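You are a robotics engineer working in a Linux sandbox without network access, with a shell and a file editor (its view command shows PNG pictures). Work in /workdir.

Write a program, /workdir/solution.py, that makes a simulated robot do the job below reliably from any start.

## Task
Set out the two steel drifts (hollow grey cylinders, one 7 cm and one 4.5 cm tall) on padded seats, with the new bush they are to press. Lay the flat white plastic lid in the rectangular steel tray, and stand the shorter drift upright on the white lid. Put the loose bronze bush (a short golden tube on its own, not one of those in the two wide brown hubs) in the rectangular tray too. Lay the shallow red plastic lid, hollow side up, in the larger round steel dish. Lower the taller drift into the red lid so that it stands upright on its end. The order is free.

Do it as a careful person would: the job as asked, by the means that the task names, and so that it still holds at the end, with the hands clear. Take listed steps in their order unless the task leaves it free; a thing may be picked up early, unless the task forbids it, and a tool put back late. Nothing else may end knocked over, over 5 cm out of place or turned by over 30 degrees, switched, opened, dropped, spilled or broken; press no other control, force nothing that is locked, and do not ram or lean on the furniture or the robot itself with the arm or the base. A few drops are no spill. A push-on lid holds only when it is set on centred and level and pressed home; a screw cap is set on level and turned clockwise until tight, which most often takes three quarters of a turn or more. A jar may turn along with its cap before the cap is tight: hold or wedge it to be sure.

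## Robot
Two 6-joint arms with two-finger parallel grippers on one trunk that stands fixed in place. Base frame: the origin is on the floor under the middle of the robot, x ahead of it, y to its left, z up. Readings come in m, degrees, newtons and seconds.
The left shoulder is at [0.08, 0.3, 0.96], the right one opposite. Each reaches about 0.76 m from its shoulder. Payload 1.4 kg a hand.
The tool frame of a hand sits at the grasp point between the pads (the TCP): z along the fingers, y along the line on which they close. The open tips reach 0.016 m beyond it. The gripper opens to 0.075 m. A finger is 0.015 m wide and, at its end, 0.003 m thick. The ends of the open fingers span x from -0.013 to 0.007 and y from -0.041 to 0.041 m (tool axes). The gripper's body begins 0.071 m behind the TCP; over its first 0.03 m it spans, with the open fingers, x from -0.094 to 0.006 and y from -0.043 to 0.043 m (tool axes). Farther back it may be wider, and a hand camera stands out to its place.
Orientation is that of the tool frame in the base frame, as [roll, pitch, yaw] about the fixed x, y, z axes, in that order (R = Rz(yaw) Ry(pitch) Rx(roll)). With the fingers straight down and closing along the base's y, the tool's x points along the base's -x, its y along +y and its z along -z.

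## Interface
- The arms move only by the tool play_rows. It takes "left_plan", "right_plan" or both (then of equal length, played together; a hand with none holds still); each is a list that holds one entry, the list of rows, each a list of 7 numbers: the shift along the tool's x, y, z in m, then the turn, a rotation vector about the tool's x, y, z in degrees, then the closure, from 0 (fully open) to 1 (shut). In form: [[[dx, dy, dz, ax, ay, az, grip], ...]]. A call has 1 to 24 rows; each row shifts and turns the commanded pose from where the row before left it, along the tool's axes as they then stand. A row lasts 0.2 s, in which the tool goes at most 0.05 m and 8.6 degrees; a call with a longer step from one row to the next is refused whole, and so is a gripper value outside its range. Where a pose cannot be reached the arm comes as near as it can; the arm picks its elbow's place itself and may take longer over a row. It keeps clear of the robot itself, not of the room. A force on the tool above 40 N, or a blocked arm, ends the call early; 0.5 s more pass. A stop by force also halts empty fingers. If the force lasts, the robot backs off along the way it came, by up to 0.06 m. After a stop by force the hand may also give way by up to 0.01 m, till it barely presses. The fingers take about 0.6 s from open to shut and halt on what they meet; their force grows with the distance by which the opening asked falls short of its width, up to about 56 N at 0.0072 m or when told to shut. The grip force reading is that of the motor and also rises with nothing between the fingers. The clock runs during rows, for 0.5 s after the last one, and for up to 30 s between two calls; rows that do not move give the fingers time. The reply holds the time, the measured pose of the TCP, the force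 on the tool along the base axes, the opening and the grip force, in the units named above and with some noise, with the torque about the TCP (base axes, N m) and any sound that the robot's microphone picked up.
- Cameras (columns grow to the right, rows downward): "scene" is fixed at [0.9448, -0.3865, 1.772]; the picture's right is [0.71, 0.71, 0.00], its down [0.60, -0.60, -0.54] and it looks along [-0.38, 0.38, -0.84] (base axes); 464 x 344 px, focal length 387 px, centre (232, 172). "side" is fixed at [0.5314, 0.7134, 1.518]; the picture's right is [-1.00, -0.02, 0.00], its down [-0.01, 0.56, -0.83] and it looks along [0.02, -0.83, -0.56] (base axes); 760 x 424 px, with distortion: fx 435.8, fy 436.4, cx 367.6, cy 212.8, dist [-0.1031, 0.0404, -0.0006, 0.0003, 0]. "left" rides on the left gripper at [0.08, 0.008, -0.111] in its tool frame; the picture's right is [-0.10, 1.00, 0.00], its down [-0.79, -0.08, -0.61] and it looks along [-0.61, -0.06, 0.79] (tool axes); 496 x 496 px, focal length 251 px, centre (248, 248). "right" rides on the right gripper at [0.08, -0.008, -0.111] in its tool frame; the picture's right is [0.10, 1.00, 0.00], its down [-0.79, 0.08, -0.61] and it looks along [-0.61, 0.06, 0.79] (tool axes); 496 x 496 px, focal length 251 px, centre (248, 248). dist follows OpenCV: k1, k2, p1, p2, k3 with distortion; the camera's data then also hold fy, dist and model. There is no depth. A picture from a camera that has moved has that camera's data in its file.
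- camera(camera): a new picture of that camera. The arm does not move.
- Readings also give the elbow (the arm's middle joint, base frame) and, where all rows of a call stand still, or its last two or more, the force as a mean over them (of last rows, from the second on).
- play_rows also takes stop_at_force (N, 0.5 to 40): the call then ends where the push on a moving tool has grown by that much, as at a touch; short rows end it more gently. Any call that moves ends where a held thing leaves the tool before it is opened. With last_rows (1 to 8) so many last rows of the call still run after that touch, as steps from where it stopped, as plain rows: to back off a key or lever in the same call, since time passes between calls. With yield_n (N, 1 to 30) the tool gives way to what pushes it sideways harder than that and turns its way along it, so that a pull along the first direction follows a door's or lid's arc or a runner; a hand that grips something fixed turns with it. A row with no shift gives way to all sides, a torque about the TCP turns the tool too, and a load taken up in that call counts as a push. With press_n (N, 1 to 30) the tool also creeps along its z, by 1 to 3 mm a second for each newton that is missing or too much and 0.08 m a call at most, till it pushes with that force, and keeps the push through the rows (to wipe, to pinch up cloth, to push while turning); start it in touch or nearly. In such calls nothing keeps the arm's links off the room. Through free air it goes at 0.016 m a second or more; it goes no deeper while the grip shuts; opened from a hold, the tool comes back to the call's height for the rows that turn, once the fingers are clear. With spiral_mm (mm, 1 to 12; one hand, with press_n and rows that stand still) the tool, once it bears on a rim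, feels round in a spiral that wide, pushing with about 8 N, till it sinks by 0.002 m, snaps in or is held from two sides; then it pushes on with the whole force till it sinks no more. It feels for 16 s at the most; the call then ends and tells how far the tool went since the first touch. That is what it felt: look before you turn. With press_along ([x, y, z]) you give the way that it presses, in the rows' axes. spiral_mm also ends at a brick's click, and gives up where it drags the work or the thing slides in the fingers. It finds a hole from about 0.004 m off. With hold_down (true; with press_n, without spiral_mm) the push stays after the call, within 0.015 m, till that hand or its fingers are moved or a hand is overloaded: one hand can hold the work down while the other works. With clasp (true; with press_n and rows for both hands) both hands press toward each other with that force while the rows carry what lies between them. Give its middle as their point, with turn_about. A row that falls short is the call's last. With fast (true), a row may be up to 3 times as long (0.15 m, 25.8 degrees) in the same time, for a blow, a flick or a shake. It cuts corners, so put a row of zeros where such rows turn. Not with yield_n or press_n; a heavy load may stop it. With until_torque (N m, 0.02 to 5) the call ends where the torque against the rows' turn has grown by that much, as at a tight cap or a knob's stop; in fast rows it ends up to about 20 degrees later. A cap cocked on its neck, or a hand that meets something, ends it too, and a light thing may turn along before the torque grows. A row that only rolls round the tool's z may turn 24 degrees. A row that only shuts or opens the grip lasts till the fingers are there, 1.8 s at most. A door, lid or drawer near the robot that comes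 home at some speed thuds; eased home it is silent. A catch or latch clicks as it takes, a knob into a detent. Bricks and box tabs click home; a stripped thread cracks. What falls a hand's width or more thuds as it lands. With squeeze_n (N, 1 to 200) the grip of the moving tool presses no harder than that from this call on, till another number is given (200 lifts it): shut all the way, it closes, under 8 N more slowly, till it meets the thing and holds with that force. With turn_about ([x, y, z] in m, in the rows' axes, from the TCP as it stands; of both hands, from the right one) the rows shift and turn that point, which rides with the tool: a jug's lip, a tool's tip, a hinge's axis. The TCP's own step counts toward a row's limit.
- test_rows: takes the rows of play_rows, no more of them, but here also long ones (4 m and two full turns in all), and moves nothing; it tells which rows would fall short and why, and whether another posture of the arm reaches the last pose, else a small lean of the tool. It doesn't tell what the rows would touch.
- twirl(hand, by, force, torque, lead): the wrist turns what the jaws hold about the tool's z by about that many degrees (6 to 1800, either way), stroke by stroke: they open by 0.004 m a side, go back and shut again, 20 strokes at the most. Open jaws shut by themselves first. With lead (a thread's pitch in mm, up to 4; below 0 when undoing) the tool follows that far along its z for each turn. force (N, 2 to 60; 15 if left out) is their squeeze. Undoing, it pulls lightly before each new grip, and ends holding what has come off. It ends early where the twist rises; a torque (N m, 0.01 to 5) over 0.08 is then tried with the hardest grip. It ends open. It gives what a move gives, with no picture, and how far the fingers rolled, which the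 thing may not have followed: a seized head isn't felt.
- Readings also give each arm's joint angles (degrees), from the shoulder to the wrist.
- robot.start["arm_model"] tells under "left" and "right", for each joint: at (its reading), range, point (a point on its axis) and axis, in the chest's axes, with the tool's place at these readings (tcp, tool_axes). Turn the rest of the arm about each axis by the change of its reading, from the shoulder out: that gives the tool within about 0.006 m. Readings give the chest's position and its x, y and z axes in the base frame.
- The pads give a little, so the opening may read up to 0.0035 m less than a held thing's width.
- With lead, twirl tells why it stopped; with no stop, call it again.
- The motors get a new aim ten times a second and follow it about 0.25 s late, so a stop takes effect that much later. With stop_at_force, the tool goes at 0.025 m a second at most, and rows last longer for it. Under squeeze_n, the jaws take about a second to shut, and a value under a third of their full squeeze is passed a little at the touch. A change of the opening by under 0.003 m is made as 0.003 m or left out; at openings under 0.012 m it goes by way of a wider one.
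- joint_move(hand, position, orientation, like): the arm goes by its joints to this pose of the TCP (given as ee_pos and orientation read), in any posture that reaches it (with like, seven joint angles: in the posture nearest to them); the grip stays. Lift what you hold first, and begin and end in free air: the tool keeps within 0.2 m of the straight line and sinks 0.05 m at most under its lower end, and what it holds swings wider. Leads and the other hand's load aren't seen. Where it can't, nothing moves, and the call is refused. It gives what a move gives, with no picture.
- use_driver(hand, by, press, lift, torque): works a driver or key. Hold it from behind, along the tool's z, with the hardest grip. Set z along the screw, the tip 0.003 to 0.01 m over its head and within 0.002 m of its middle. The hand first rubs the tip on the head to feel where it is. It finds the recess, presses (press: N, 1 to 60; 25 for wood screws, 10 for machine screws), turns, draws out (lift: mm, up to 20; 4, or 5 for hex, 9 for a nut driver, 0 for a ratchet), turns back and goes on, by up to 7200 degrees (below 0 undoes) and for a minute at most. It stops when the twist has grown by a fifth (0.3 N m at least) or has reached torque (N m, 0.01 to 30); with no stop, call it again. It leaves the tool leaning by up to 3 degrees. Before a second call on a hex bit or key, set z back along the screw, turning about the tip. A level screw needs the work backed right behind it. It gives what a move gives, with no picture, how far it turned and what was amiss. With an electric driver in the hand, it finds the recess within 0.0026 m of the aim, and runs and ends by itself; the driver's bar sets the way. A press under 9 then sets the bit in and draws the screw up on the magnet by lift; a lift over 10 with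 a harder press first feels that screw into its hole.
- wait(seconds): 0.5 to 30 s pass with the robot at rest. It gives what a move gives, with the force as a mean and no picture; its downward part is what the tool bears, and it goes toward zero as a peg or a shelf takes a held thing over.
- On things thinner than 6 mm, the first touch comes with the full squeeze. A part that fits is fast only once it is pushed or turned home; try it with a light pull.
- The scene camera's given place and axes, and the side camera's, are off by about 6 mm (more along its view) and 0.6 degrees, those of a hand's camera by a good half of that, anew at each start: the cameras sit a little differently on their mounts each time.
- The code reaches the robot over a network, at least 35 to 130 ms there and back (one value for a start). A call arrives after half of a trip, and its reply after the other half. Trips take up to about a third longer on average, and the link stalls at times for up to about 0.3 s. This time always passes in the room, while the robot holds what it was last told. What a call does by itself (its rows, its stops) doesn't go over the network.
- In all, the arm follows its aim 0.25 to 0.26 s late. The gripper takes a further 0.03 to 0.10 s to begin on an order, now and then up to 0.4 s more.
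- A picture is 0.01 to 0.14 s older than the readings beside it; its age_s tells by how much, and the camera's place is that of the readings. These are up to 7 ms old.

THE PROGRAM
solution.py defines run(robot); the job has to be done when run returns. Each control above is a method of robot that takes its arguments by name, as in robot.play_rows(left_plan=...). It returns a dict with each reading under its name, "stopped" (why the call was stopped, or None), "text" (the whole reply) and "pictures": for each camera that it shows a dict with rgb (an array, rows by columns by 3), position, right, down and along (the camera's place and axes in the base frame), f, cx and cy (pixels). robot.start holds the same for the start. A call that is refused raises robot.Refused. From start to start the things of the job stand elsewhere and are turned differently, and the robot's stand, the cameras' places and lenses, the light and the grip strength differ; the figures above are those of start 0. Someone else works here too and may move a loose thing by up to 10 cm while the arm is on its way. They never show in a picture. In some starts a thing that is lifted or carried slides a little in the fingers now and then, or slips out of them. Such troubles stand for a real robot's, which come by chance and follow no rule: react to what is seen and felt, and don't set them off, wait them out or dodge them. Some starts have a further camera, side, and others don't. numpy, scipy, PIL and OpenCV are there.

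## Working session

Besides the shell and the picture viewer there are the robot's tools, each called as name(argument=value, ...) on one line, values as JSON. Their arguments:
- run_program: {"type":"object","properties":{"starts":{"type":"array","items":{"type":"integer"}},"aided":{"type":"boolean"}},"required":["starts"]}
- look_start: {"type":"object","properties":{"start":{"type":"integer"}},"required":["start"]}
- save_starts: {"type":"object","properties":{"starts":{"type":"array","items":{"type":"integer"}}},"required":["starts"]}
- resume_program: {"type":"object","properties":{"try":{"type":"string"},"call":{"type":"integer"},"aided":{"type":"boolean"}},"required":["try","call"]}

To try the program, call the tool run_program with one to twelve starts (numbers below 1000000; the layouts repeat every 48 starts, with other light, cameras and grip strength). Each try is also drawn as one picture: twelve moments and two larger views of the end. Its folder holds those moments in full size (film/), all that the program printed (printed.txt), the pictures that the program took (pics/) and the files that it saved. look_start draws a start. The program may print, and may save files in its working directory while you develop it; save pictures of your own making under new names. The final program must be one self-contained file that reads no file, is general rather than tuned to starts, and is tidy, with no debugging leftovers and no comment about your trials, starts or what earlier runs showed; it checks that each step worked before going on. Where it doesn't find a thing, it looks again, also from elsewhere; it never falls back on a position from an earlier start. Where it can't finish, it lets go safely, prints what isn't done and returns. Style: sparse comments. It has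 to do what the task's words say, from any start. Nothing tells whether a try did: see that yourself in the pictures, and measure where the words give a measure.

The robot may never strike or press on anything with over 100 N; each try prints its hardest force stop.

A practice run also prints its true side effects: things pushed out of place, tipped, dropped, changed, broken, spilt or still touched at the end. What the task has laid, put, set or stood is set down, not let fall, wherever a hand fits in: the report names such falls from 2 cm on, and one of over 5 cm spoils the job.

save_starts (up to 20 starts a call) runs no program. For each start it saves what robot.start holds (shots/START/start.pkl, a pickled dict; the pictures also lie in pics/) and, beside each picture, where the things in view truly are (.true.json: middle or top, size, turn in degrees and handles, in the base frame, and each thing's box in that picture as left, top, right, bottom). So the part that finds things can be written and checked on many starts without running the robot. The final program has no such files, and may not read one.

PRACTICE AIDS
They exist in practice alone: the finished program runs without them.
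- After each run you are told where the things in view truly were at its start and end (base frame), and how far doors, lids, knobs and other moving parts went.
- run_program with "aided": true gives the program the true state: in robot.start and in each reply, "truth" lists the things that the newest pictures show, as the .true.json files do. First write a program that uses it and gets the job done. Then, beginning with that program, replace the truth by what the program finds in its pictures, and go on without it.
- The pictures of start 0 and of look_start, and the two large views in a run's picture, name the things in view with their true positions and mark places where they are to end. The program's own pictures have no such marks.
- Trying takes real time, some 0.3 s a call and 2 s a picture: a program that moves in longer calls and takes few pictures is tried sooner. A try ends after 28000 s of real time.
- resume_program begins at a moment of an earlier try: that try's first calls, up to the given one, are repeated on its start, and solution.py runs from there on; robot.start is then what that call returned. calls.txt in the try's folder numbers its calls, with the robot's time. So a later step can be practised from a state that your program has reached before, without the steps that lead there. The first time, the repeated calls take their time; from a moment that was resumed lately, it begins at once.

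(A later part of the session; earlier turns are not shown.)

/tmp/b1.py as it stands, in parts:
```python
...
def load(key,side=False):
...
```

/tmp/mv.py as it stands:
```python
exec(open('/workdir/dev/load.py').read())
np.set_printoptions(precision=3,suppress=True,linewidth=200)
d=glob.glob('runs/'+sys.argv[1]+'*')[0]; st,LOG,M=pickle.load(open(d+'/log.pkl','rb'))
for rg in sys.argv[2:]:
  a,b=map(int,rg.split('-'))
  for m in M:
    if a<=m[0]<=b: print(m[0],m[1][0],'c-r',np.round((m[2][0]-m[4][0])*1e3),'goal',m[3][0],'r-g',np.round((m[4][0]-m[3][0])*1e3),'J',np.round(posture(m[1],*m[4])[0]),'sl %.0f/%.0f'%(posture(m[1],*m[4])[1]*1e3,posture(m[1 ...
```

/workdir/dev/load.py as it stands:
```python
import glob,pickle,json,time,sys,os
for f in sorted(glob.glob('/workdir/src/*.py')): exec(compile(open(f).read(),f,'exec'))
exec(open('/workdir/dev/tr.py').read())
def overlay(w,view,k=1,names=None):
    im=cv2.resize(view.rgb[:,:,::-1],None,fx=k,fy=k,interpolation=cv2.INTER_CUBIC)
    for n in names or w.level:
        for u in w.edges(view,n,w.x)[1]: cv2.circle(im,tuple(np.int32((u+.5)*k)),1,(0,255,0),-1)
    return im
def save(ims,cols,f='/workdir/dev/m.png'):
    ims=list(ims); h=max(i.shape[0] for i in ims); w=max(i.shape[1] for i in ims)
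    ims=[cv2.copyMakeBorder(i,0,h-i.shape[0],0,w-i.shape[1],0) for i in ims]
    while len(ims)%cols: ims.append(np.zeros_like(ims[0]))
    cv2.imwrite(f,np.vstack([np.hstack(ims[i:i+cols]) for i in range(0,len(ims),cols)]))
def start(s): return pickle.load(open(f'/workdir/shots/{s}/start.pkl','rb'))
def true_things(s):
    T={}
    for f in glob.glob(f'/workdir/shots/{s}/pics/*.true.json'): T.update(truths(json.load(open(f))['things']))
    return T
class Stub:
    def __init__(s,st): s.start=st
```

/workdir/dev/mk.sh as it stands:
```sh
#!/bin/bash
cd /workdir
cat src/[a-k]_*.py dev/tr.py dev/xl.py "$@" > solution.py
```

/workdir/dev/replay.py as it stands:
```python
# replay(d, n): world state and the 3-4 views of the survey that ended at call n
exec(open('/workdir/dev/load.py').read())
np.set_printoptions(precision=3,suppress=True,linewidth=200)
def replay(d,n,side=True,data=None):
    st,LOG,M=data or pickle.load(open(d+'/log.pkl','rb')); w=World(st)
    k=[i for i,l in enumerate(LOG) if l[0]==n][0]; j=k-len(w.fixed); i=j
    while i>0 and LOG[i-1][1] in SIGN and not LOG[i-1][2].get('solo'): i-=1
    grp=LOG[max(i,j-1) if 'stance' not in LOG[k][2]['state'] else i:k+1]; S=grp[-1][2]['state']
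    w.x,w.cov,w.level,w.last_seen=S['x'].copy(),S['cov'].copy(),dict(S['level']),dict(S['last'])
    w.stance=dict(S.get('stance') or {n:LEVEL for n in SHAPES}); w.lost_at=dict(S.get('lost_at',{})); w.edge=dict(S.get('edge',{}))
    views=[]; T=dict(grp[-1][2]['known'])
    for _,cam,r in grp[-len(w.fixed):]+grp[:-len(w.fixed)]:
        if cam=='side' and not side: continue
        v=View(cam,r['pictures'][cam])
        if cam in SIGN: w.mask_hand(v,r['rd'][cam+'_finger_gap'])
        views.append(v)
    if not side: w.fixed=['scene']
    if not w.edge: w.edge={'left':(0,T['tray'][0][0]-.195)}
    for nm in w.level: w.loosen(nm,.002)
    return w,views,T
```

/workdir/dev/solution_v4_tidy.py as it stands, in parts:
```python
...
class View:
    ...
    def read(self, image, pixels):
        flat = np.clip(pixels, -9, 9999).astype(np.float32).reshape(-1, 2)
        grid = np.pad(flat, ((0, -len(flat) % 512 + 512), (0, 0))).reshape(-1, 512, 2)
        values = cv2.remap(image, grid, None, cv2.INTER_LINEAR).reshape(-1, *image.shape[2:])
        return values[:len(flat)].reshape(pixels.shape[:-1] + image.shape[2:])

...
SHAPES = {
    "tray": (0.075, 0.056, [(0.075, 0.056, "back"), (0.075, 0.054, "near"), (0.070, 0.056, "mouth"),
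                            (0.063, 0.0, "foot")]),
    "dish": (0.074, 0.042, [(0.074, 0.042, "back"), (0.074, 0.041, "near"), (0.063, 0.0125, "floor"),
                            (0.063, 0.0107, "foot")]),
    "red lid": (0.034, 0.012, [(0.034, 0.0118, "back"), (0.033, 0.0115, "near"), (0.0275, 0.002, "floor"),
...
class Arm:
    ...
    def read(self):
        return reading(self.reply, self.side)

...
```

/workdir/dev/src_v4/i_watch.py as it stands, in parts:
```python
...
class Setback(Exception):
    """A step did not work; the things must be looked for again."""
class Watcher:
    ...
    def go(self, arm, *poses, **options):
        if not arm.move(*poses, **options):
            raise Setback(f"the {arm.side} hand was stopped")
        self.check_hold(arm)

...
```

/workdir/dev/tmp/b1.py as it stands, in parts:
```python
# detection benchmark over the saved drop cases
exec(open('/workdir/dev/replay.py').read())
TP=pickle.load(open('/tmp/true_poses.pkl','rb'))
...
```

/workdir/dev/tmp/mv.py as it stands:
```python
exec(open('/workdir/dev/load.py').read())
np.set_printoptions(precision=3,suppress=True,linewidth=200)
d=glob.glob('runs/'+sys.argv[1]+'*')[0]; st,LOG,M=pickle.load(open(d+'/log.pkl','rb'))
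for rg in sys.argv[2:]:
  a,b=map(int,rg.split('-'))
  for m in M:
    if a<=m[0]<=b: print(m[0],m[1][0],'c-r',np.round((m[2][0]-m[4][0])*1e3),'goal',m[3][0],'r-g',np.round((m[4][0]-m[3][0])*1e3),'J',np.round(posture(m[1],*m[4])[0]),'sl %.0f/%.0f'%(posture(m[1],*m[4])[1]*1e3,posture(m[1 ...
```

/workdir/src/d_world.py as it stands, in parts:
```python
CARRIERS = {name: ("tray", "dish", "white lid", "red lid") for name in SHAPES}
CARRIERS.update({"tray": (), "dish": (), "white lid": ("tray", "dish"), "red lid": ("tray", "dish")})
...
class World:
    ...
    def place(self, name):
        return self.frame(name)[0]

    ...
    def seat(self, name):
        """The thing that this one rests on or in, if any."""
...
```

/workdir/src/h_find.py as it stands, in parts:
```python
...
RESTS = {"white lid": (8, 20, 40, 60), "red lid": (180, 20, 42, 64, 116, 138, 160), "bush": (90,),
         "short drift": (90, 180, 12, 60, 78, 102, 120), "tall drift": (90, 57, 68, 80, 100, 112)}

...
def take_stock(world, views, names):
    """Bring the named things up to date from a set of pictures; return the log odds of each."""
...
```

```bash
cd /workdir && cat > /tmp/w2.py <<'E'
exec(open('/workdir/dev/replay.py').read())
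d='runs/029_start206'; data=pickle.load(open(d+'/log.pkl','rb'))
for side in (True,False):
  w0,v0,T0=replay(d,10,side=side,data=data); take_stock(w0,v0,list(SHAPES))
  for DOUBT_BURDENED in (-4,5):
    w,views,T=replay(d,215,side=side,data=data); w.backdrop=w0.backdrop
    o=take_stock(w,views,list(SHAPES)); print(side,DOUBT_BURDENED,{k:(round(o[k],1),np.round(w.place(k),3).tolist(),w.seat(k)) for k in ('white lid','short drift') if k in w.level},[(round(f[0],1),f[1][:2]) for f in getattr(w,'finds',[])[:3]])
E
OMP_NUM_THREADS=1 python3 /tmp/w2.py; python3 /tmp/mv.py 029_start207 203-207 | cut -c1-250;  python3 /tmp/mv.py 029_start208 152-155 | cut -c1-250
```

```text
True -4 {'white lid': (np.float64(-1.9), [0.703, -0.089, 0.904], 'tray'), 'short drift': (np.float64(22.9), [0.716, -0.091, 0.909], 'white lid')} []
True 5 {'short drift': (np.float64(17.5), [0.718, -0.092, 0.905], 'tray')} [(np.float64(2.6), array([ 0.704, -0.166])), (np.float64(0.8), array([ 0.701, -0.155])), (np.float64(0.4), array([ 0.707, -0.097]))]
False -4 {'white lid': (np.float64(0.3), [0.704, -0.091, 0.904], 'tray'), 'short drift': (np.float64(18.5), [0.715, -0.09, 0.909], 'white lid')} []
False 5 {'white lid': (np.float64(6.2), [0.707, -0.152, 0.912], 'tray'), 'short drift': (np.float64(15.1), [0.72, -0.092, 0.904], 'tray')} [(np.float64(9.2), array([ 0.689, -0.16 ])), (np.float64(4.8), array([ 0.688, -0.154])), (np.float64(4.1), array([ 0.687, -0.152]))]
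203 l c-r [13. -4. 29.] goal [0.513 0.135 0.976] r-g [-5.  2. -6.] J [-19.  14. 101.  18.  -2.  -2.] sl 143/144 t47 [-2.  0. -5.] 0.0306
204 l c-r [13. -5. 29.] goal [0.513 0.135 0.976] r-g [-2.  0. -2.] J [-19.  14. 101.  17.  -2.  -3.] sl 142/143 t48 [-1. -0. -6.] 0.0306
206 l c-r [0. 0. 0.] goal [0.583 0.155 1.039] r-g [0. 0. 0.] J [-14.  23.  77.  27.  -3.  -3.] sl 76/79 t53 [-0. -0.  1.] 0.0
207 l c-r [0. 0. 0.] goal [0.583 0.155 1.039] r-g [0. 0. 0.] J [-14.  23.  77.  27.  -3.  -3.] sl 76/79 t53 [ 0.  0. -0.] 0.0
152 l c-r [ 3.  0. 10.] goal [0.567 0.223 0.94 ] r-g [ 2. -0.  3.] J [ -8.  20. 104.   3.  -2.   1.] sl 151/149 t52 [ 3. -0. -1.] 0.064
154 l c-r [0. 0. 0.] goal [0.634 0.145 0.976] r-g [0. 0. 0.] J [-14.  33.  82.   6.  -6.   3.] sl 88/86 t58 [ 4. -1.  1.] 0.0243
155 l c-r [-0. -1.  0.] goal [0.634 0.145 0.976] r-g [ 0.  1. -0.] J [-13.  33.  81.   7.  -6.   3.] sl 88/86 t58 [-2. -0. -0.] 0.0119
```

```bash
cd /workdir && python3 - <<'E'
p='/workdir/src/i_watch.py'; s=open(p).read()
s=s.replace('''raise Setback(f"the {arm.side} hand was stopped")''','''raise Setback(f"the {arm.side} hand was stopped ({arm.reply['stopped'] or 'it did not follow'})")''')
open(p,'w').write(s)
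E
dev/mk.sh dev/e10.py
```

```text
(no output)
```

run_program(starts=[216,217,218,219,220,221,222,223,224,225,226,227], aided=true)

```text
start 216: the program ran to its end; ended at 395 s after 210 calls; force stops 0; side effects: none; picture: runs/030_start216/film.png
truly, at the start (base frame, m): tub lid middle [0.584, -0.235, 0.902], turned 83.0 degrees; steel parts tray top [0.73, -0.08, 0.902], turned -90.0 degrees; bush drift middle [0.594, 0.065, 0.922], turned 31.0 degrees; spare bronze bush middle [0.59, -0.08, 0.91], turned -90.0 degrees; red lid middle [0.6, 0.281, 0.906], turned -34.0 degrees; dish top [0.73, 0.14, 0.914], turned -90.0 degrees; bush drift middle [0.601, 0.169, 0.935], turned -144.0 degrees; red lid top [0.6, 0.281, 0.904], turned -34.0 degrees; hex key middle [0.704, -0.434, 0.902], turned -175.0 degrees; steel parts dish middle [0.73, 0.14, 0.921], turned -90.0 degrees; steel parts tray middle [0.73, -0.08, 0.928], turned -90.0 degrees; ring pliers middle [0.844, -0.428, 0.906], turned -90.0 degrees
truly, at the end (base frame, m): tub lid middle [0.751, -0.106, 0.906], turned 78.0 degrees; steel parts tray top [0.73, -0.08, 0.902], turned -90.0 degrees; bush drift middle [0.745, -0.092, 0.931], turned 11.0 degrees; spare bronze bush middle [0.59, -0.08, 0.91], turned -90.0 degrees; red lid middle [0.727, 0.146, 0.92], turned -60.0 degrees; dish top [0.73, 0.14, 0.914], turned -90.0 degrees; bush drift middle [0.732, 0.146, 0.953], turned -144.0 degrees; red lid top [0.727, 0.146, 0.918], turned -60.0 degrees; hex key middle [0.704, -0.434, 0.902], turned -175.0 degrees; steel parts dish middle [0.73, 0.14, 0.921], turned -90.0 degrees
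truly, parts that move: pliers handle turns from 0 (shut) to 24 (open) degrees: -0 at the start, -0 to -0 on the way, -0 at the end; test key slides from 0 (shut) to 2 (open) mm: -0 at the start, -0 to -0 on the way, -0 at the end; tester on key slides from 0 (shut) to 2 (open) mm: -0 at the start, -0 to -0 on the way, -0 at the end
pending ['bush']

start 217: the program ran to its end; ended at 363 s after 227 calls; force stops 0; side effects: none; picture: runs/030_start217/film.png
truly, at the start (base frame, m): tub lid middle [0.57, -0.224, 0.902], turned 5.0 degrees; steel parts tray top [0.73, -0.13, 0.902], turned -90.0 degrees; bush drift middle [0.614, -0.036, 0.922], turned 137.0 degrees; spare bronze bush middle [0.59, -0.13, 0.91], turned -90.0 degrees; red lid middle [0.693, 0.256, 0.906], turned 146.0 degrees; dish top [0.73, 0.09, 0.914], turned -90.0 degrees; bush drift middle [0.598, 0.115, 0.935], turned 13.0 degrees; red lid top [0.693, 0.256, 0.904], turned 146.0 degrees; hex key middle [0.704, -0.484, 0.902], turned -175.0 degrees; steel parts tray middle [0.73, -0.13, 0.928], turned -90.0 degrees; steel parts dish middle [0.73, 0.09, 0.921], turned -90.0 degrees
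truly, at the end (base frame, m): tub lid middle [0.751, -0.101, 0.906], turned 9.0 degrees; steel parts tray top [0.73, -0.13, 0.902], turned -90.0 degrees; bush drift middle [0.743, -0.095, 0.931], turned 124.0 degrees; spare bronze bush middle [0.716, -0.163, 0.914], turned -103.0 degrees; red lid middle [0.716, 0.092, 0.92], turned 119.0 degrees; dish top [0.73, 0.09, 0.914], turned -90.0 degrees; bush drift middle [0.722, 0.092, 0.953], turned 14.0 degrees; red lid top [0.716, 0.092, 0.918], turned 119.0 degrees; hex key middle [0.704, -0.484, 0.902], turned -175.0 degrees; steel parts tray middle [0.73, -0.13, 0.928], turned -90.0 degrees; steel parts dish middle [0.73, 0.09, 0.921], turned -90.0 degrees
truly, parts that move: pliers handle turns from 0 (shut) to 24 (open) degrees: -0 at the start, -0 to -0 on the way, -0 at the end; test key slides from 0 (shut) to 2 (open) mm: -0 at the start, -0 to -0 on the way, -0 at the end; tester on key slides from 0 (shut) to 2 (open) mm: -0 at the start, -0 to -0 on the way, -0 at the end; bath heat key slides from 0 (shut) to 2 (open) mm: -0 at the start, -0 to -0 on the way, -0 at the end; bath start key slides from 0 (shut) to 2 (open) mm: -0 at the start, -0 to -0 on the way, -0 at the end
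Setback: the short drift is not where it was.
pending []

start 218: the program ran to its end; ended at 369 s after 244 calls; force stops 0; side effects: none; picture: runs/030_start218/film.png
truly, at the start (base frame, m): tub lid middle [0.533, -0.208, 0.902], turned 177.0 degrees; steel parts tray top [0.68, -0.13, 0.902], turned -90.0 degrees; bush drift middle [0.522, -0.079, 0.922], turned 156.0 degrees; spare bronze bush middle [0.54, -0.13, 0.91], turned -90.0 degrees; red lid middle [0.66, 0.277, 0.906], turned -162.0 degrees; dish top [0.686, 0.075, 0.914], turned -91.0 degrees; bush drift middle [0.523, 0.179, 0.935], turned 59.0 degrees; red lid top [0.66, 0.277, 0.904], turned -162.0 degrees; hex key middle [0.654, -0.484, 0.902], turned -175.0 degrees; steel parts tray middle [0.68, -0.13, 0.928], turned -90.0 degrees; steel parts dish middle [0.686, 0.075, 0.921], turned -91.0 degrees; ring pliers middle [0.794, -0.478, 0.906], turned -90.0 degrees; pliers handle middle [0.781, -0.526, 0.906], turned to -0.0 degrees (shut 0.0, open 24.0); funnel middle [0.83, 0.19, 0.962], turned -90.0 degrees
truly, at the end (base frame, m): tub lid middle [0.696, -0.09, 0.906], turned 173.0 degrees; steel parts tray top [0.68, -0.13, 0.902], turned -90.0 degrees; bush drift middle [0.7, -0.089, 0.931], turned 154.0 degrees; spare bronze bush middle [0.701, -0.162, 0.914], turned -169.0 degrees; red lid middle [0.687, 0.072, 0.92], turned -179.0 degrees; dish top [0.686, 0.075, 0.914], turned -91.0 degrees; bush drift middle [0.692, 0.07, 0.953], turned 53.0 degrees; red lid top [0.687, 0.072, 0.918], turned -179.0 degrees; hex key middle [0.654, -0.484, 0.902], turned -175.0 degrees; steel parts tray middle [0.68, -0.13, 0.928], turned -90.0 degrees; steel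 parts dish middle [0.686, 0.075, 0.921], turned -91.0 degrees
truly, parts that move: pliers handle turns from 0 (shut) to 24 (open) degrees: -0 at the start, -0 to -0 on the way, -0 at the end; test key slides from 0 (shut) to 2 (open) mm: -0 at the start, -0 to -0 on the way, -0 at the end; tester on key slides from 0 (shut) to 2 (open) mm: -0 at the start, -0 to -0 on the way, -0 at the end; bath heat key slides from 0 (shut) to 2 (open) mm: -0 at the start, -0 to -0 on the way, -0 at the end; bath start key slides from 0 (shut) to 2 (open) mm: -0 at the start, -0 to -0 on the way, -0 at the end
Setback: the right hand was stopped (stopped in row 3 (right hand): the held thing left the tool; the commanded pose is now the measured one).
pending []

start 219: the program ran to its end; ended at 295 s after 202 calls; force stops 0; side effects: none; picture: runs/030_start219/film.png
truly, at the start (base frame, m): tub lid middle [0.58, -0.23, 0.902], turned 159.0 degrees; steel parts tray top [0.73, -0.13, 0.902], turned -90.0 degrees; bush drift middle [0.582, 0.021, 0.922], turned -114.0 degrees; spare bronze bush middle [0.59, -0.13, 0.91], turned -90.0 degrees; red lid middle [0.606, 0.284, 0.906], turned 171.0 degrees; dish top [0.73, 0.09, 0.914], turned -90.0 degrees; bush drift middle [0.619, 0.083, 0.935], turned -121.0 degrees; red lid top [0.606, 0.284, 0.904], turned 171.0 degrees; hex key middle [0.704, -0.484, 0.902], turned -175.0 degrees; steel parts tray middle [0.73, -0.13, 0.928], turned -90.0 degrees; steel parts dish middle [0.73, 0.09, 0.921], turned -90.0 degrees
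truly, at the end (base frame, m): tub lid middle [0.744, -0.107, 0.906], turned -167.0 degrees; steel parts tray top [0.73, -0.13, 0.902], turned -90.0 degrees; bush drift middle [0.738, -0.116, 0.931], turned -132.0 degrees; spare bronze bush middle [0.732, -0.169, 0.914], turned -107.0 degrees; red lid middle [0.727, 0.087, 0.92], turned 151.0 degrees; dish top [0.73, 0.09, 0.914], turned -90.0 degrees; bush drift middle [0.732, 0.087, 0.953], turned -119.0 degrees; red lid top [0.727, 0.087, 0.918], turned 151.0 degrees; hex key middle [0.704, -0.484, 0.902], turned -175.0 degrees; steel parts tray middle [0.73, -0.13, 0.928], turned -90.0 degrees; steel parts dish middle [0.73, 0.09, 0.921], turned -90.0 degrees
truly, parts that move: pliers handle turns from 0 (shut) to 24 (open) degrees: -0 at the start, -0 to -0 on the way, -0 at the end; test key slides from 0 (shut) to 2 (open) mm: -0 at the start, -0 to -0 on the way, -0 at the end; tester on key slides from 0 (shut) to 2 (open) mm: -0 at the start, -0 to -0 on the way, -0 at the end
pending []

start 220: the program ran to its end; ended at 324 s after 217 calls; force stops 0; side effects: none; picture: runs/030_start220/film.png
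truly, at the start (base frame, m): tub lid middle [0.578, -0.276, 0.902], turned -10.0 degrees; steel parts tray top [0.73, -0.18, 0.902], turned -90.0 degrees; bush drift middle [0.564, -0.118, 0.922], turned -172.0 degrees; spare bronze bush middle [0.59, -0.18, 0.91], turned -90.0 degrees; red lid middle [0.64, 0.218, 0.906], turned -116.0 degrees; dish top [0.717, 0.043, 0.914], turned 173.0 degrees; bush drift middle [0.56, 0.031, 0.935], turned -140.0 degrees; red lid top [0.64, 0.218, 0.904], turned -116.0 degrees; steel parts tray middle [0.73, -0.18, 0.928], turned -90.0 degrees; hex key middle [0.704, -0.534, 0.902], turned -175.0 degrees; steel parts dish middle [0.717, 0.043, 0.921], turned 173.0 degrees
truly, at the end (base frame, m): tub lid middle [0.745, -0.147, 0.906], turned -11.0 degrees; steel parts tray top [0.73, -0.18, 0.902], turned -90.0 degrees; bush drift middle [0.742, -0.144, 0.931], turned -180.0 degrees; spare bronze bush middle [0.723, -0.211, 0.914], turned -95.0 degrees; red lid middle [0.712, 0.041, 0.92], turned -130.0 degrees; dish top [0.717, 0.043, 0.914], turned 173.0 degrees; bush drift middle [0.721, 0.042, 0.953], turned -134.0 degrees; red lid top [0.712, 0.041, 0.918], turned -130.0 degrees; steel parts tray middle [0.73, -0.18, 0.928], turned -90.0 degrees; hex key middle [0.704, -0.534, 0.902], turned -175.0 degrees
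truly, parts that move: pliers handle turns from 0 (shut) to 24 (open) degrees: -0 at the start, -0 to -0 on the way, -0 at the end; test key slides from 0 (shut) to 2 (open) mm: -0 at the start, -0 to -0 on the way, -0 at the end; tester on key slides from 0 (shut) to 2 (open) mm: -0 at the start, -0 to -0 on the way, -0 at the end; bath heat key slides from 0 (shut) to 2 (open) mm: -0 at the start, -0 to -0 on the way, -0 at the end
Setback: the bush is not where it was.
pending []

start 221: the program ran to its end; ended at 327 s after 229 calls; force stops 0; side effects: none; picture: runs/030_start221/film.png
truly, at the start (base frame, m): tub lid middle [0.533, -0.235, 0.902], turned -87.0 degrees; steel parts tray top [0.68, -0.13, 0.902], turned -90.0 degrees; bush drift middle [0.564, 0.04, 0.922], turned 8.0 degrees; spare bronze bush middle [0.54, -0.13, 0.91], turned -90.0 degrees; red lid middle [0.651, 0.261, 0.906], turned -146.0 degrees; dish top [0.68, 0.09, 0.914], turned -90.0 degrees; bush drift middle [0.529, 0.099, 0.935], turned 135.0 degrees; red lid top [0.651, 0.261, 0.904], turned -146.0 degrees; hex key middle [0.654, -0.484, 0.902], turned -175.0 degrees; steel parts tray middle [0.68, -0.13, 0.928], turned -90.0 degrees; steel parts dish middle [0.68, 0.09, 0.921], turned -90.0 degrees; ring pliers middle [0.794, -0.478, 0.906], turned -90.0 degrees; pliers handle middle [0.781, -0.526, 0.906], turned to -0.0 degrees (shut 0.0, open 24.0); funnel middle [0.83, 0.19, 0.962], turned -90.0 degrees
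truly, at the end (base frame, m): tub lid middle [0.697, -0.106, 0.906], turned -82.0 degrees; steel parts tray top [0.68, -0.13, 0.902], turned -90.0 degrees; bush drift middle [0.702, -0.105, 0.931], turned -16.0 degrees; spare bronze bush middle [0.676, -0.176, 0.914], turned -107.0 degrees; red lid middle [0.68, 0.089, 0.92], turned -175.0 degrees; dish top [0.68, 0.09, 0.914], turned -90.0 degrees; bush drift middle [0.682, 0.091, 0.953], turned 141.0 degrees; red lid top [0.68, 0.089, 0.918], turned -175.0 degrees; hex key middle [0.654, -0.484, 0.902], turned -175.0 degrees; steel parts tray middle [0.68, -0.13, 0.928], turned -90.0 degrees; steel parts dish middle [0.68, 0.09, 0.921], turned -90.0 degrees
truly, parts that move: pliers handle turns from 0 (shut) to 24 (open) degrees: -0 at the start, -0 to -0 on the way, -0 at the end; test key slides from 0 (shut) to 2 (open) mm: -0 at the start, -0 to -0 on the way, -0 at the end; tester on key slides from 0 (shut) to 2 (open) mm: -0 at the start, -0 to -0 on the way, -0 at the end; bath heat key slides from 0 (shut) to 2 (open) mm: -0 at the start, -0 to -0 on the way, -0 at the end; bath start key slides from 0 (shut) to 2 (open) mm: -0 at the start, -0 to -0 on the way, -0 at the end
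Setback: the bush is not where it was.
pending []

start 222: the program ran to its end; ended at 459 s after 223 calls; force stops 0; side effects: none; picture: runs/030_start222/film.png
truly, at the start (base frame, m): tub lid middle [0.582, -0.213, 0.902], turned 10.0 degrees; steel parts tray top [0.73, -0.08, 0.902], turned -90.0 degrees; bush drift middle [0.593, 0.134, 0.922], turned 4.0 degrees; spare bronze bush middle [0.59, -0.08, 0.91], turned -90.0 degrees; red lid middle [0.7, 0.339, 0.906], turned -38.0 degrees; dish top [0.713, 0.116, 0.914], turned 100.0 degrees; bush drift middle [0.551, 0.187, 0.935], turned -86.0 degrees; red lid top [0.7, 0.339, 0.904], turned -38.0 degrees; hex key middle [0.704, -0.434, 0.902], turned -175.0 degrees; steel parts dish middle [0.713, 0.116, 0.921], turned 100.0 degrees; steel parts tray middle [0.73, -0.08, 0.928], turned -90.0 degrees; ring pliers middle [0.844, -0.428, 0.906], turned -90.0 degrees
truly, at the end (base frame, m): tub lid middle [0.75, -0.112, 0.906], turned 47.0 degrees; steel parts tray top [0.73, -0.08, 0.902], turned -90.0 degrees; bush drift middle [0.745, -0.102, 0.931], turned -26.0 degrees; spare bronze bush middle [0.59, -0.08, 0.91], turned -90.0 degrees; red lid middle [0.704, 0.111, 0.92], turned -32.0 degrees; dish top [0.713, 0.116, 0.914], turned 100.0 degrees; bush drift middle [0.707, 0.111, 0.953], turned -90.0 degrees; red lid top [0.704, 0.111, 0.918], turned -32.0 degrees; hex key middle [0.704, -0.434, 0.902], turned -175.0 degrees; steel parts dish middle [0.713, 0.116, 0.921], turned 100.0 degrees
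truly, parts that move: pliers handle turns from 0 (shut) to 24 (open) degrees: -0 at the start, -0 to -0 on the way, -0 at the end; test key slides from 0 (shut) to 2 (open) mm: -0 at the start, -0 to -0 on the way, -0 at the end; tester on key slides from 0 (shut) to 2 (open) mm: -0 at the start, -0 to -0 on the way, -0 at the end; bath heat key slides from 0 (shut) to 2 (open) mm: -0 at the start, -0 to -0 on the way, -0 at the end; bath start key slides from 0 (shut) to 2 (open) mm: -0 at the start, -0 to -0 on the way, -0 at the end
Setback: the short drift is not where it was.
pending ['bush']

start 223: the program ran to its end; ended at 314 s after 218 calls; force stops 0; side effects: none; picture: runs/030_start223/film.png
truly, at the start (base frame, m): tub lid middle [0.584, -0.238, 0.902], turned -103.0 degrees; steel parts tray top [0.73, -0.13, 0.902], turned -90.0 degrees; bush drift middle [0.606, -0.078, 0.922], turned -134.0 degrees; spare bronze bush middle [0.59, -0.13, 0.91], turned -90.0 degrees; red lid middle [0.609, 0.218, 0.906], turned -83.0 degrees; dish top [0.73, 0.09, 0.914], turned -90.0 degrees; bush drift middle [0.603, 0.026, 0.935], turned 15.0 degrees; red lid top [0.609, 0.218, 0.904], turned -83.0 degrees; hex key middle [0.704, -0.484, 0.902], turned -175.0 degrees; steel parts tray middle [0.73, -0.13, 0.928], turned -90.0 degrees; steel parts dish middle [0.73, 0.09, 0.921], turned -90.0 degrees
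truly, at the end (base frame, m): tub lid middle [0.749, -0.1, 0.906], turned -103.0 degrees; steel parts tray top [0.73, -0.13, 0.902], turned -90.0 degrees; bush drift middle [0.737, -0.108, 0.931], turned -145.0 degrees; spare bronze bush middle [0.728, -0.168, 0.914], turned -136.0 degrees; red lid middle [0.724, 0.086, 0.92], turned -86.0 degrees; dish top [0.73, 0.09, 0.914], turned -90.0 degrees; bush drift middle [0.726, 0.086, 0.953], turned 26.0 degrees; red lid top [0.724, 0.086, 0.918], turned -86.0 degrees; hex key middle [0.704, -0.484, 0.902], turned -175.0 degrees; steel parts tray middle [0.73, -0.13, 0.928], turned -90.0 degrees
truly, parts that move: pliers handle turns from 0 (shut) to 24 (open) degrees: -0 at the start, -0 to -0 on the way, -0 at the end; test key slides from 0 (shut) to 2 (open) mm: -0 at the start, -0 to -0 on the way, -0 at the end; tester on key slides from 0 (shut) to 2 (open) mm: -0 at the start, -0 to -0 on the way, -0 at the end
pending []

start 224: the program ran to its end; ended at 379 s after 247 calls; force stops 0; side effects: none; picture: runs/030_start224/film.png
truly, at the start (base frame, m): tub lid middle [0.527, -0.21, 0.902], turned 103.0 degrees; steel parts tray top [0.68, -0.13, 0.902], turned -90.0 degrees; bush drift middle [0.542, -0.005, 0.922], turned -11.0 degrees; spare bronze bush middle [0.54, -0.13, 0.91], turned -90.0 degrees; red lid middle [0.59, 0.314, 0.906], turned 118.0 degrees; dish top [0.675, 0.161, 0.914], turned 89.0 degrees; bush drift middle [0.527, 0.147, 0.935], turned 27.0 degrees; red lid top [0.59, 0.314, 0.904], turned 118.0 degrees; steel parts dish middle [0.675, 0.161, 0.921], turned 89.0 degrees; hex key middle [0.654, -0.484, 0.902], turned -175.0 degrees; steel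 parts tray middle [0.68, -0.13, 0.928], turned -90.0 degrees; ring pliers middle [0.794, -0.478, 0.906], turned -90.0 degrees; pliers handle middle [0.781, -0.526, 0.906], turned to -0.0 degrees (shut 0.0, open 24.0); funnel middle [0.83, 0.19, 0.962], turned -90.0 degrees
truly, at the end (base frame, m): tub lid middle [0.7, -0.099, 0.906], turned 115.0 degrees; steel parts tray top [0.68, -0.13, 0.902], turned -90.0 degrees; bush drift middle [0.705, -0.097, 0.931], turned -29.0 degrees; spare bronze bush middle [0.669, -0.164, 0.914], turned -113.0 degrees; red lid middle [0.677, 0.16, 0.92], turned 95.0 degrees; dish top [0.675, 0.161, 0.914], turned 90.0 degrees; bush drift middle [0.681, 0.159, 0.953], turned 32.0 degrees; red lid top [0.677, 0.16, 0.918], turned 95.0 degrees; hex key middle [0.654, -0.484, 0.902], turned -175.0 degrees; steel parts tray middle [0.68, -0.13, 0.928], turned -90.0 degrees; steel parts dish middle [0.675, 0.161, 0.921], turned 90.0 degrees
truly, parts that move: pliers handle turns from 0 (shut) to 24 (open) degrees: -0 at the start, -0 to -0 on the way, -0 at the end; test key slides from 0 (shut) to 2 (open) mm: -0 at the start, -0 to -0 on the way, -0 at the end; tester on key slides from 0 (shut) to 2 (open) mm: -0 at the start, -0 to -0 on the way, -0 at the end; bath heat key slides from 0 (shut) to 2 (open) mm: -0 at the start, -0 to -0 on the way, -0 at the end; bath start key slides from 0 (shut) to 2 (open) mm: -0 at the start, -0 to -0 on the way, -0 at the end
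Setback: the bush is not where it was.
Setback: the right hand was stopped (stopped in row 4 (right hand): the held thing left the tool; the commanded pose is now the measured one).
pending []

start 225: the program ran to its end; ended at 308 s after 198 calls; force stops 0; side effects: none; picture: runs/030_start225/film.png
truly, at the start (base frame, m): tub lid middle [0.518, -0.133, 0.902], turned 90.0 degrees; steel parts tray top [0.68, -0.03, 0.902], turned -90.0 degrees; bush drift middle [0.56, 0.049, 0.922], turned 72.0 degrees; spare bronze bush middle [0.54, -0.03, 0.91], turned -90.0 degrees; red lid middle [0.546, 0.308, 0.906], turned -113.0 degrees; dish top [0.68, 0.19, 0.914], turned -90.0 degrees; bush drift middle [0.571, 0.177, 0.935], turned 5.0 degrees; red lid top [0.546, 0.308, 0.904], turned -113.0 degrees; hex key middle [0.654, -0.384, 0.902], turned -175.0 degrees; steel parts dish middle [0.68, 0.19, 0.921], turned -90.0 degrees; ring pliers middle [0.794, -0.378, 0.906], turned -90.0 degrees; steel parts tray middle [0.68, -0.03, 0.928], turned -90.0 degrees; pliers handle middle [0.781, -0.426, 0.906], turned to -0.0 degrees (shut 0.0, open 24.0); funnel middle [0.83, 0.29, 0.962], turned -90.0 degrees
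truly, at the end (base frame, m): tub lid middle [0.697, 0.0, 0.906], turned 106.0 degrees; steel parts tray top [0.68, -0.03, 0.902], turned -90.0 degrees; bush drift middle [0.691, -0.009, 0.931], turned 74.0 degrees; spare bronze bush middle [0.674, -0.061, 0.914], turned -115.0 degrees; red lid middle [0.683, 0.187, 0.92], turned -123.0 degrees; dish top [0.68, 0.19, 0.914], turned -90.0 degrees; bush drift middle [0.687, 0.186, 0.953], turned 7.0 degrees; red lid top [0.683, 0.187, 0.918], turned -123.0 degrees; hex key middle [0.654, -0.384, 0.902], turned -175.0 degrees; steel parts dish middle [0.68, 0.19, 0.921], turned -90.0 degrees; ring pliers middle [0.794, -0.378, 0.906], turned -90.0 degrees; steel parts tray middle [0.68, -0.03, 0.928], turned -90.0 degrees
truly, parts that move: pliers handle turns from 0 (shut) to 24 (open) degrees: -0 at the start, -0 to -0 on the way, -0 at the end; test key slides from 0 (shut) to 2 (open) mm: -0 at the start, -0 to -0 on the way, -0 at the end; tester on key slides from 0 (shut) to 2 (open) mm: -0 at the start, -0 to -0 on the way, -0 at the end; bath heat key slides from 0 (shut) to 2 (open) mm: -0 at the start, -0 to -0 on the way, -0 at the end
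pending []

start 226: the program ran to its end; ended at 307 s after 203 calls; force stops 0; side effects: none; picture: runs/030_start226/film.png
truly, at the start (base frame, m): tub lid middle [0.535, -0.274, 0.902], turned -83.0 degrees; steel parts tray top [0.68, -0.13, 0.902], turned -90.0 degrees; bush drift middle [0.535, -0.064, 0.922], turned -70.0 degrees; spare bronze bush middle [0.54, -0.13, 0.91], turned -90.0 degrees; red lid middle [0.544, 0.311, 0.906], turned -161.0 degrees; dish top [0.653, 0.114, 0.914], turned -172.0 degrees; bush drift middle [0.547, -0.002, 0.935], turned -74.0 degrees; red lid top [0.544, 0.311, 0.904], turned -161.0 degrees; hex key middle [0.654, -0.484, 0.902], turned -175.0 degrees; steel parts dish middle [0.653, 0.114, 0.921], turned -172.0 degrees; steel parts tray middle [0.68, -0.13, 0.928], turned -90.0 degrees; ring pliers middle [0.794, -0.478, 0.906], turned -90.0 degrees; pliers handle middle [0.781, -0.526, 0.906], turned to -0.0 degrees (shut 0.0, open 24.0); funnel middle [0.83, 0.19, 0.962], turned -90.0 degrees
truly, at the end (base frame, m): tub lid middle [0.698, -0.091, 0.906], turned -98.0 degrees; steel parts tray top [0.68, -0.13, 0.902], turned -90.0 degrees; bush drift middle [0.701, -0.09, 0.931], turned -86.0 degrees; spare bronze bush middle [0.67, -0.164, 0.914], turned -106.0 degrees; red lid middle [0.655, 0.112, 0.92], turned -179.0 degrees; dish top [0.653, 0.114, 0.914], turned -172.0 degrees; bush drift middle [0.659, 0.113, 0.953], turned -61.0 degrees; red lid top [0.655, 0.112, 0.918], turned -179.0 degrees; steel parts dish middle [0.653, 0.114, 0.921], turned -172.0 degrees; hex key middle [0.654, -0.484, 0.902], turned -175.0 degrees; steel parts tray middle [0.68, -0.13, 0.928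], turned -90.0 degrees
truly, parts that move: pliers handle turns from 0 (shut) to 24 (open) degrees: -0 at the start, -0 to -0 on the way, -0 at the end; test key slides from 0 (shut) to 2 (open) mm: -0 at the start, -0 to -0 on the way, -0 at the end; tester on key slides from 0 (shut) to 2 (open) mm: -0 at the start, -0 to -0 on the way, -0 at the end
pending []

start 227: the program ran to its end; ended at 373 s after 247 calls; force stops 0; side effects: none; picture: runs/030_start227/film.png
truly, at the start (base frame, m): tub lid middle [0.532, -0.274, 0.902], turned -179.0 degrees; steel parts tray top [0.68, -0.13, 0.902], turned -90.0 degrees; bush drift middle [0.524, -0.019, 0.922], turned -46.0 degrees; spare bronze bush middle [0.54, -0.13, 0.91], turned -90.0 degrees; red lid middle [0.532, 0.313, 0.906], turned -42.0 degrees; dish top [0.68, 0.09, 0.914], turned -90.0 degrees; bush drift middle [0.55, 0.066, 0.935], turned 128.0 degrees; red lid top [0.532, 0.313, 0.904], turned -42.0 degrees; hex key middle [0.654, -0.484, 0.902], turned -175.0 degrees; steel parts tray middle [0.68, -0.13, 0.928], turned -90.0 degrees; steel parts dish middle [0.68, 0.09, 0.921], turned -90.0 degrees; ring pliers middle [0.794, -0.478, 0.906], turned -90.0 degrees; pliers handle middle [0.781, -0.526, 0.906], turned to -0.0 degrees (shut 0.0, open 24.0); funnel middle [0.83, 0.19, 0.962], turned -90.0 degrees
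truly, at the end (base frame, m): tub lid middle [0.701, -0.096, 0.906], turned 168.0 degrees; steel parts tray top [0.68, -0.13, 0.902], turned -90.0 degrees; bush drift middle [0.71, -0.092, 0.931], turned -59.0 degrees; spare bronze bush middle [0.682, -0.159, 0.914], turned -105.0 degrees; red lid middle [0.687, 0.087, 0.92], turned -36.0 degrees; dish top [0.68, 0.09, 0.914], turned -90.0 degrees; bush drift middle [0.689, 0.087, 0.953], turned 135.0 degrees; red lid top [0.687, 0.087, 0.918], turned -36.0 degrees; hex key middle [0.654, -0.484, 0.902], turned -175.0 degrees; steel parts tray middle [0.68, -0.13, 0.928], turned -90.0 degrees; steel parts dish middle [0.68, 0.09, 0.921], turned -90.0 degrees
truly, parts that move: pliers handle turns from 0 (shut) to 24 (open) degrees: -0 at the start, -0 to -0 on the way, -0 at the end; test key slides from 0 (shut) to 2 (open) mm: -0 at the start, -0 to -0 on the way, -0 at the end; tester on key slides from 0 (shut) to 2 (open) mm: -0 at the start, -0 to -0 on the way, -0 at the end; bath heat key slides from 0 (shut) to 2 (open) mm: -0 at the start, -0 to -0 on the way, -0 at the end; bath start key slides from 0 (shut) to 2 (open) mm: -0 at the start, -0 to -0 on the way, -0 at the end
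Setback: the left hand was stopped (stopped in row 12 (left hand): the held thing left the tool; the commanded pose is now the measured one).
pending []
```

```bash
cd /workdir; for s in 216 222; do grep -E "SETBACK|OPTION|plan " runs/030_start$s/out.txt | cut -c1-150; echo; done; cat src/f_room.py
```

```text
#10 OPTION white lid right seat_goal 0.0074 None None None
#40 plan white lid seat_goal 0.0052 [ 0.728 -0.101  0.957] az0 t52
#42 plan white lid seat_goal 0.0052 [ 0.728 -0.101  0.957] az0 t52
#62 OPTION short drift right seat_goal 0.0031 [0.591 0.066 0.935] az35 t64 0.0750 0.0360
#78 plan short drift seat_goal 0.0037 [ 0.737 -0.093  0.945] az16 t64
#81 plan short drift seat_goal 0.0037 [ 0.737 -0.093  0.945] az16 t64
#103 OPTION red lid left seat_goal 0.0052 [0.596 0.286 0.918] az-2 t49 0.0750 0.0680
#117 plan red lid seat_goal 0.0059 [0.721 0.154 0.944] az-29 t59
#119 plan red lid seat_goal 0.0059 [0.72  0.155 0.944] az-29 t59
#138 OPTION tall drift left seat_goal 0.0114 [0.597 0.174 0.957] az-13 t61 0.0750 0.0320
#155 plan tall drift seat_goal 0.0120 [0.723 0.152 0.978] az-13 t61
#157 plan tall drift seat_goal 0.0120 [0.722 0.152 0.978] az-13 t61
#176 OPTION bush right seat_goal -0.0060 [ 0.587 -0.08   0.923] az23 t49 0.0550 0.0280
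#184 OPTION bush right seat_goal -0.0058 [ 0.584 -0.081  0.921] az23 t61 0.0550 0.0280
#192 OPTION bush right seat_goal -0.0059 [ 0.585 -0.079  0.921] az23 t61 0.0550 0.0280
#200 OPTION bush right seat_goal -0.0060 [ 0.587 -0.08   0.923] az23 t49 0.0550 0.0280
#208 OPTION bush right seat_goal -0.0061 [ 0.586 -0.079  0.923] az23 t49 0.0550 0.0280

#10 OPTION white lid right seat_goal 0.0075 None None None
#37 plan white lid seat_goal 0.0054 [ 0.728 -0.105  0.957] az-0 t52
#39 plan white lid seat_goal 0.0054 [ 0.727 -0.105  0.957] az-0 t52
#60 OPTION red lid left seat_goal 0.0056 [0.697 0.343 0.918] az4 t49 0.0750 0.0680
#76 plan red lid seat_goal 0.0051 [0.709 0.118 0.943] az10 t62
#79 plan red lid seat_goal 0.0047 [0.7   0.119 0.948] az10 t62
#98 OPTION tall drift left seat_goal 0.0114 [0.55  0.192 0.958] az-12 t58 0.0750 0.0320
#113 plan tall drift seat_goal 0.0120 [0.699 0.118 0.979] az-16 t59
#115 plan tall drift seat_goal 0.0120 [0.699 0.118 0.979] az-16 t59
#135 OPTION short drift right seat_goal 0.0019 [0.592 0.135 0.935] az31 t64 0.0750 0.0360
#138 SETBACK the short drift is not where it was
#148 OPTION short drift right seat_goal -0.0001 [0.601 0.189 0.935] az42 t67 0.0750 0.0360
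#166 plan short drift seat_goal 0.0005 [ 0.743 -0.105  0.943] az7 t64
#170 plan short drift seat_goal 0.0005 [ 0.743 -0.105  0.943] az7 t64
#189 OPTION bush right seat_goal -0.0055 [ 0.587 -0.081  0.923] az23 t52 0.0550 0.0280
#197 OPTION bush right seat_goal -0.0060 [ 0.588 -0.08   0.923] az23 t49 0.0550 0.0280
#205 OPTION bush right seat_goal -0.0061 [ 0.588 -0.079  0.923] az23 t49 0.0550 0.0280
#213 OPTION bush right seat_goal -0.0061 [ 0.588 -0.08   0.923] az23 t49 0.0550 0.0280
#221 OPTION bush right seat_goal -0.0061 [ 0.587 -0.079  0.923] az23 t49 0.0550 0.0280

# Sections through the hollow things: (distance beyond the rim, height), from the middle outward.
SECTIONS = {
    "tray": [(-0.2, 0.004), (-0.014, 0.004), (-0.005, 0.056), (0.0, 0.056), (-0.010, 0.0)],
    "dish": [(-0.2, 0.014), (-0.011, 0.014), (-0.002, 0.042), (0.001, 0.042), (-0.005, 0.0)],
    "red lid": [(-0.2, 0.004), (-0.006, 0.004), (-0.002, 0.012), (0.0, 0.012), (-0.003, 0.0)],
}
TIP, HEEL = np.array([[0.006, 0.0, 0.016], [-0.013, 0.0, 0.016]])
ROOM = 0.012


def floor_of(name):
    return SECTIONS[name][0][1] if name in SECTIONS else SHAPES[name][1]


def distance_to(name, b, z):
    """Signed distance to a thing's wall from points that lie b beyond its rim and z over its foot."""
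    top = SHAPES[name][1]
    section = np.array(SECTIONS.get(name, [(-0.2, top), (0.0, top), (0.0, 0.0), (-0.2, 0.0)]))
    walls = section[name in SECTIONS:]
    distance = np.full(b.shape, np.inf)
    for (b0, z0), (db, dz) in zip(walls, np.diff(walls, axis=0)):
        t = np.clip(((b - b0) * db + (z - z0) * dz) / (db * db + dz * dz), 0, 1)
        distance = np.minimum(distance, np.hypot(b - b0 - t * db, z - z0 - t * dz))
    foot = np.argmin(section[:, 1])
    depth = np.interp(b, *section[:foot].T) - z
    inside = (z > -0.002) & (depth > 0.001) & (b < section[foot, 0] * (1 - z / top))
    return np.where(inside, -depth if name in SECTIONS else -distance, distance)


def clearance(world, points, ignore=()):
    """Least distance to the things from each set of points."""
    distance = np.full(points.shape[:-1], 0.03)
    for name in set(world.level) - set(ignore):
        origin, axes = world.frame(name)
        corners = placed((origin, axes), body_points(name))
        near = np.ones(distance.shape, bool)
        for k in range(3):
            near &= (points[..., k] > corners[:, k].min() - 0.03) & (points[..., k] < corners[:, k].max() + 0.03)
        local = (points[near] - origin) @ axes
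        distance[near] = np.minimum(distance[near], distance_to(name, beyond_rim(name, local), local[:, 2]))
    return distance.min(-1)


def bench_clearance(world, points):
    ahead, above = world.past_edge(points), points[..., 2] - BENCH
    return np.where(ahead > 0, above, np.hypot(ahead, np.maximum(above, 0))).min(-1)


@lru_cache(maxsize=None)
def hand_points(gap):
    """Points on the fingers, and on the body and camera, in the tool frame."""
    z = np.linspace(0.016, -0.07, 19)
    back = np.interp(-z, [-0.016, -0.003, 0.031, 0.07], [-0.013, -0.015, -0.038, -0.065])
    thick = np.interp(-z, [-0.016, 0.01, 0.043, 0.055, 0.07], [0.0034, 0.008, 0.021, 0.022, 0.01])
    fingers = [np.column_stack([0.0065 + s * (back - 0.0065), side * (gap / 2 + t * thick), z])
               for side in (-1, 1) for s, t in ((0, 0), (0, 1), (0.5, 1), (1, 0.8), (1, 0))]
    grid = np.mgrid[-0.094:0.006:9j, -0.046:0.046:9j, -0.101:-0.071:3j].reshape(3, -1).T
    box = grid[(abs(grid[:, 0] + 0.044) > 0.045) | (abs(grid[:, 1]) > 0.045)]
    circle = ring("hand", 1.0, 10)[0]
    parts = [box] + [0.033 * circle + [-OFFSET, 0, z] for z in (-0.12, -0.145, -0.17, -0.2)]
    parts += [0.006 * circle[::2, ::-1] + [x, 0, -0.111] for x in np.arange(0.01, 0.07, 0.01)]
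    parts += [0.016 * np.roll(circle, k, axis=1) + [0.08, y, -0.111] for k in range(3) for y in (-0.006, 0.006)]
    return np.vstack(fingers), np.vstack(parts)


def swept(gap):
    """Points between the pads, where there must be nothing but the thing to be taken."""
    ways = np.arange(-gap / 2, gap / 2, 0.002)[:, None] * [0, 1, 0]
    return np.vstack([corner + ways for corner in (TIP, HEEL, np.zeros(3))])


def body_points(name):
    """Points round a thing's foot and top, in its own frame."""
    radius, height, _ = SHAPES[name]
    return np.vstack([ring(name, radius, 16)[0] + z * UP for z in (0, height)])


def placed(pose, points):
    return pose[0][..., None, :] + points @ pose[1].swapaxes(-1, -2)


def reach(arm, pose):
    """How much stretch and joint travel (as a length) the arm has left at true poses."""
    angles, slack, _, _ = posture(arm.side, *arm.world.read_tool(arm.side, *pose))
    travel = np.minimum(angles - JOINT_RANGE[0], JOINT_RANGE[1] - angles).min(-1)
    return np.minimum(np.minimum(slack - 0.001, posture(arm.side, *pose)[1]), 0.003 * (travel - 2))


def raised(arm, pose, height):
    """The pose at another height, drawn back toward the shoulder if the arm would be too stretched there."""
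    def slack(p):
        return np.minimum(*(posture(arm.side, *q)[1] for q in ((p, pose[1]), arm.world.read_tool(arm.side, p, pose[1]))))

    p, wanted = pose[0].copy(), np.clip(slack(pose[0]), 0.003, 0.015)
    p[..., 2] = height
    for _ in range(3):
        p = p - np.maximum(0, wanted - slack(p))[..., None] * heading(bearing(arm.side, p))
    return p, pose[1]


def room(world, pose, gap, load=None, ignore=()):
    """Clearance of the hand and its load (points in the tool frame) at true poses."""
    fingers, body = (placed(pose, points) for points in hand_points(round(gap, 3)))
    parts = [clearance(world, fingers, ignore), clearance(world, body), bench_clearance(world, body),
             np.where(bench_clearance(world, fingers) < -0.001, -0.03, 0.03)]
    return np.min(parts if load is None else parts + [clearance(world, placed(pose, load), ignore)], 0)


def room_along(world, path, gap, load=None, ignore=()):
    poses = [path[0]] + [pose for a, b in zip(path, path[1:]) for pose in between(a, b, 0.012)]
    return room(world, stacked(poses), gap, load, ignore).min()


def stacked(poses):
    return np.array([p for p, _ in poses]), np.array([R for _, R in poses])
```

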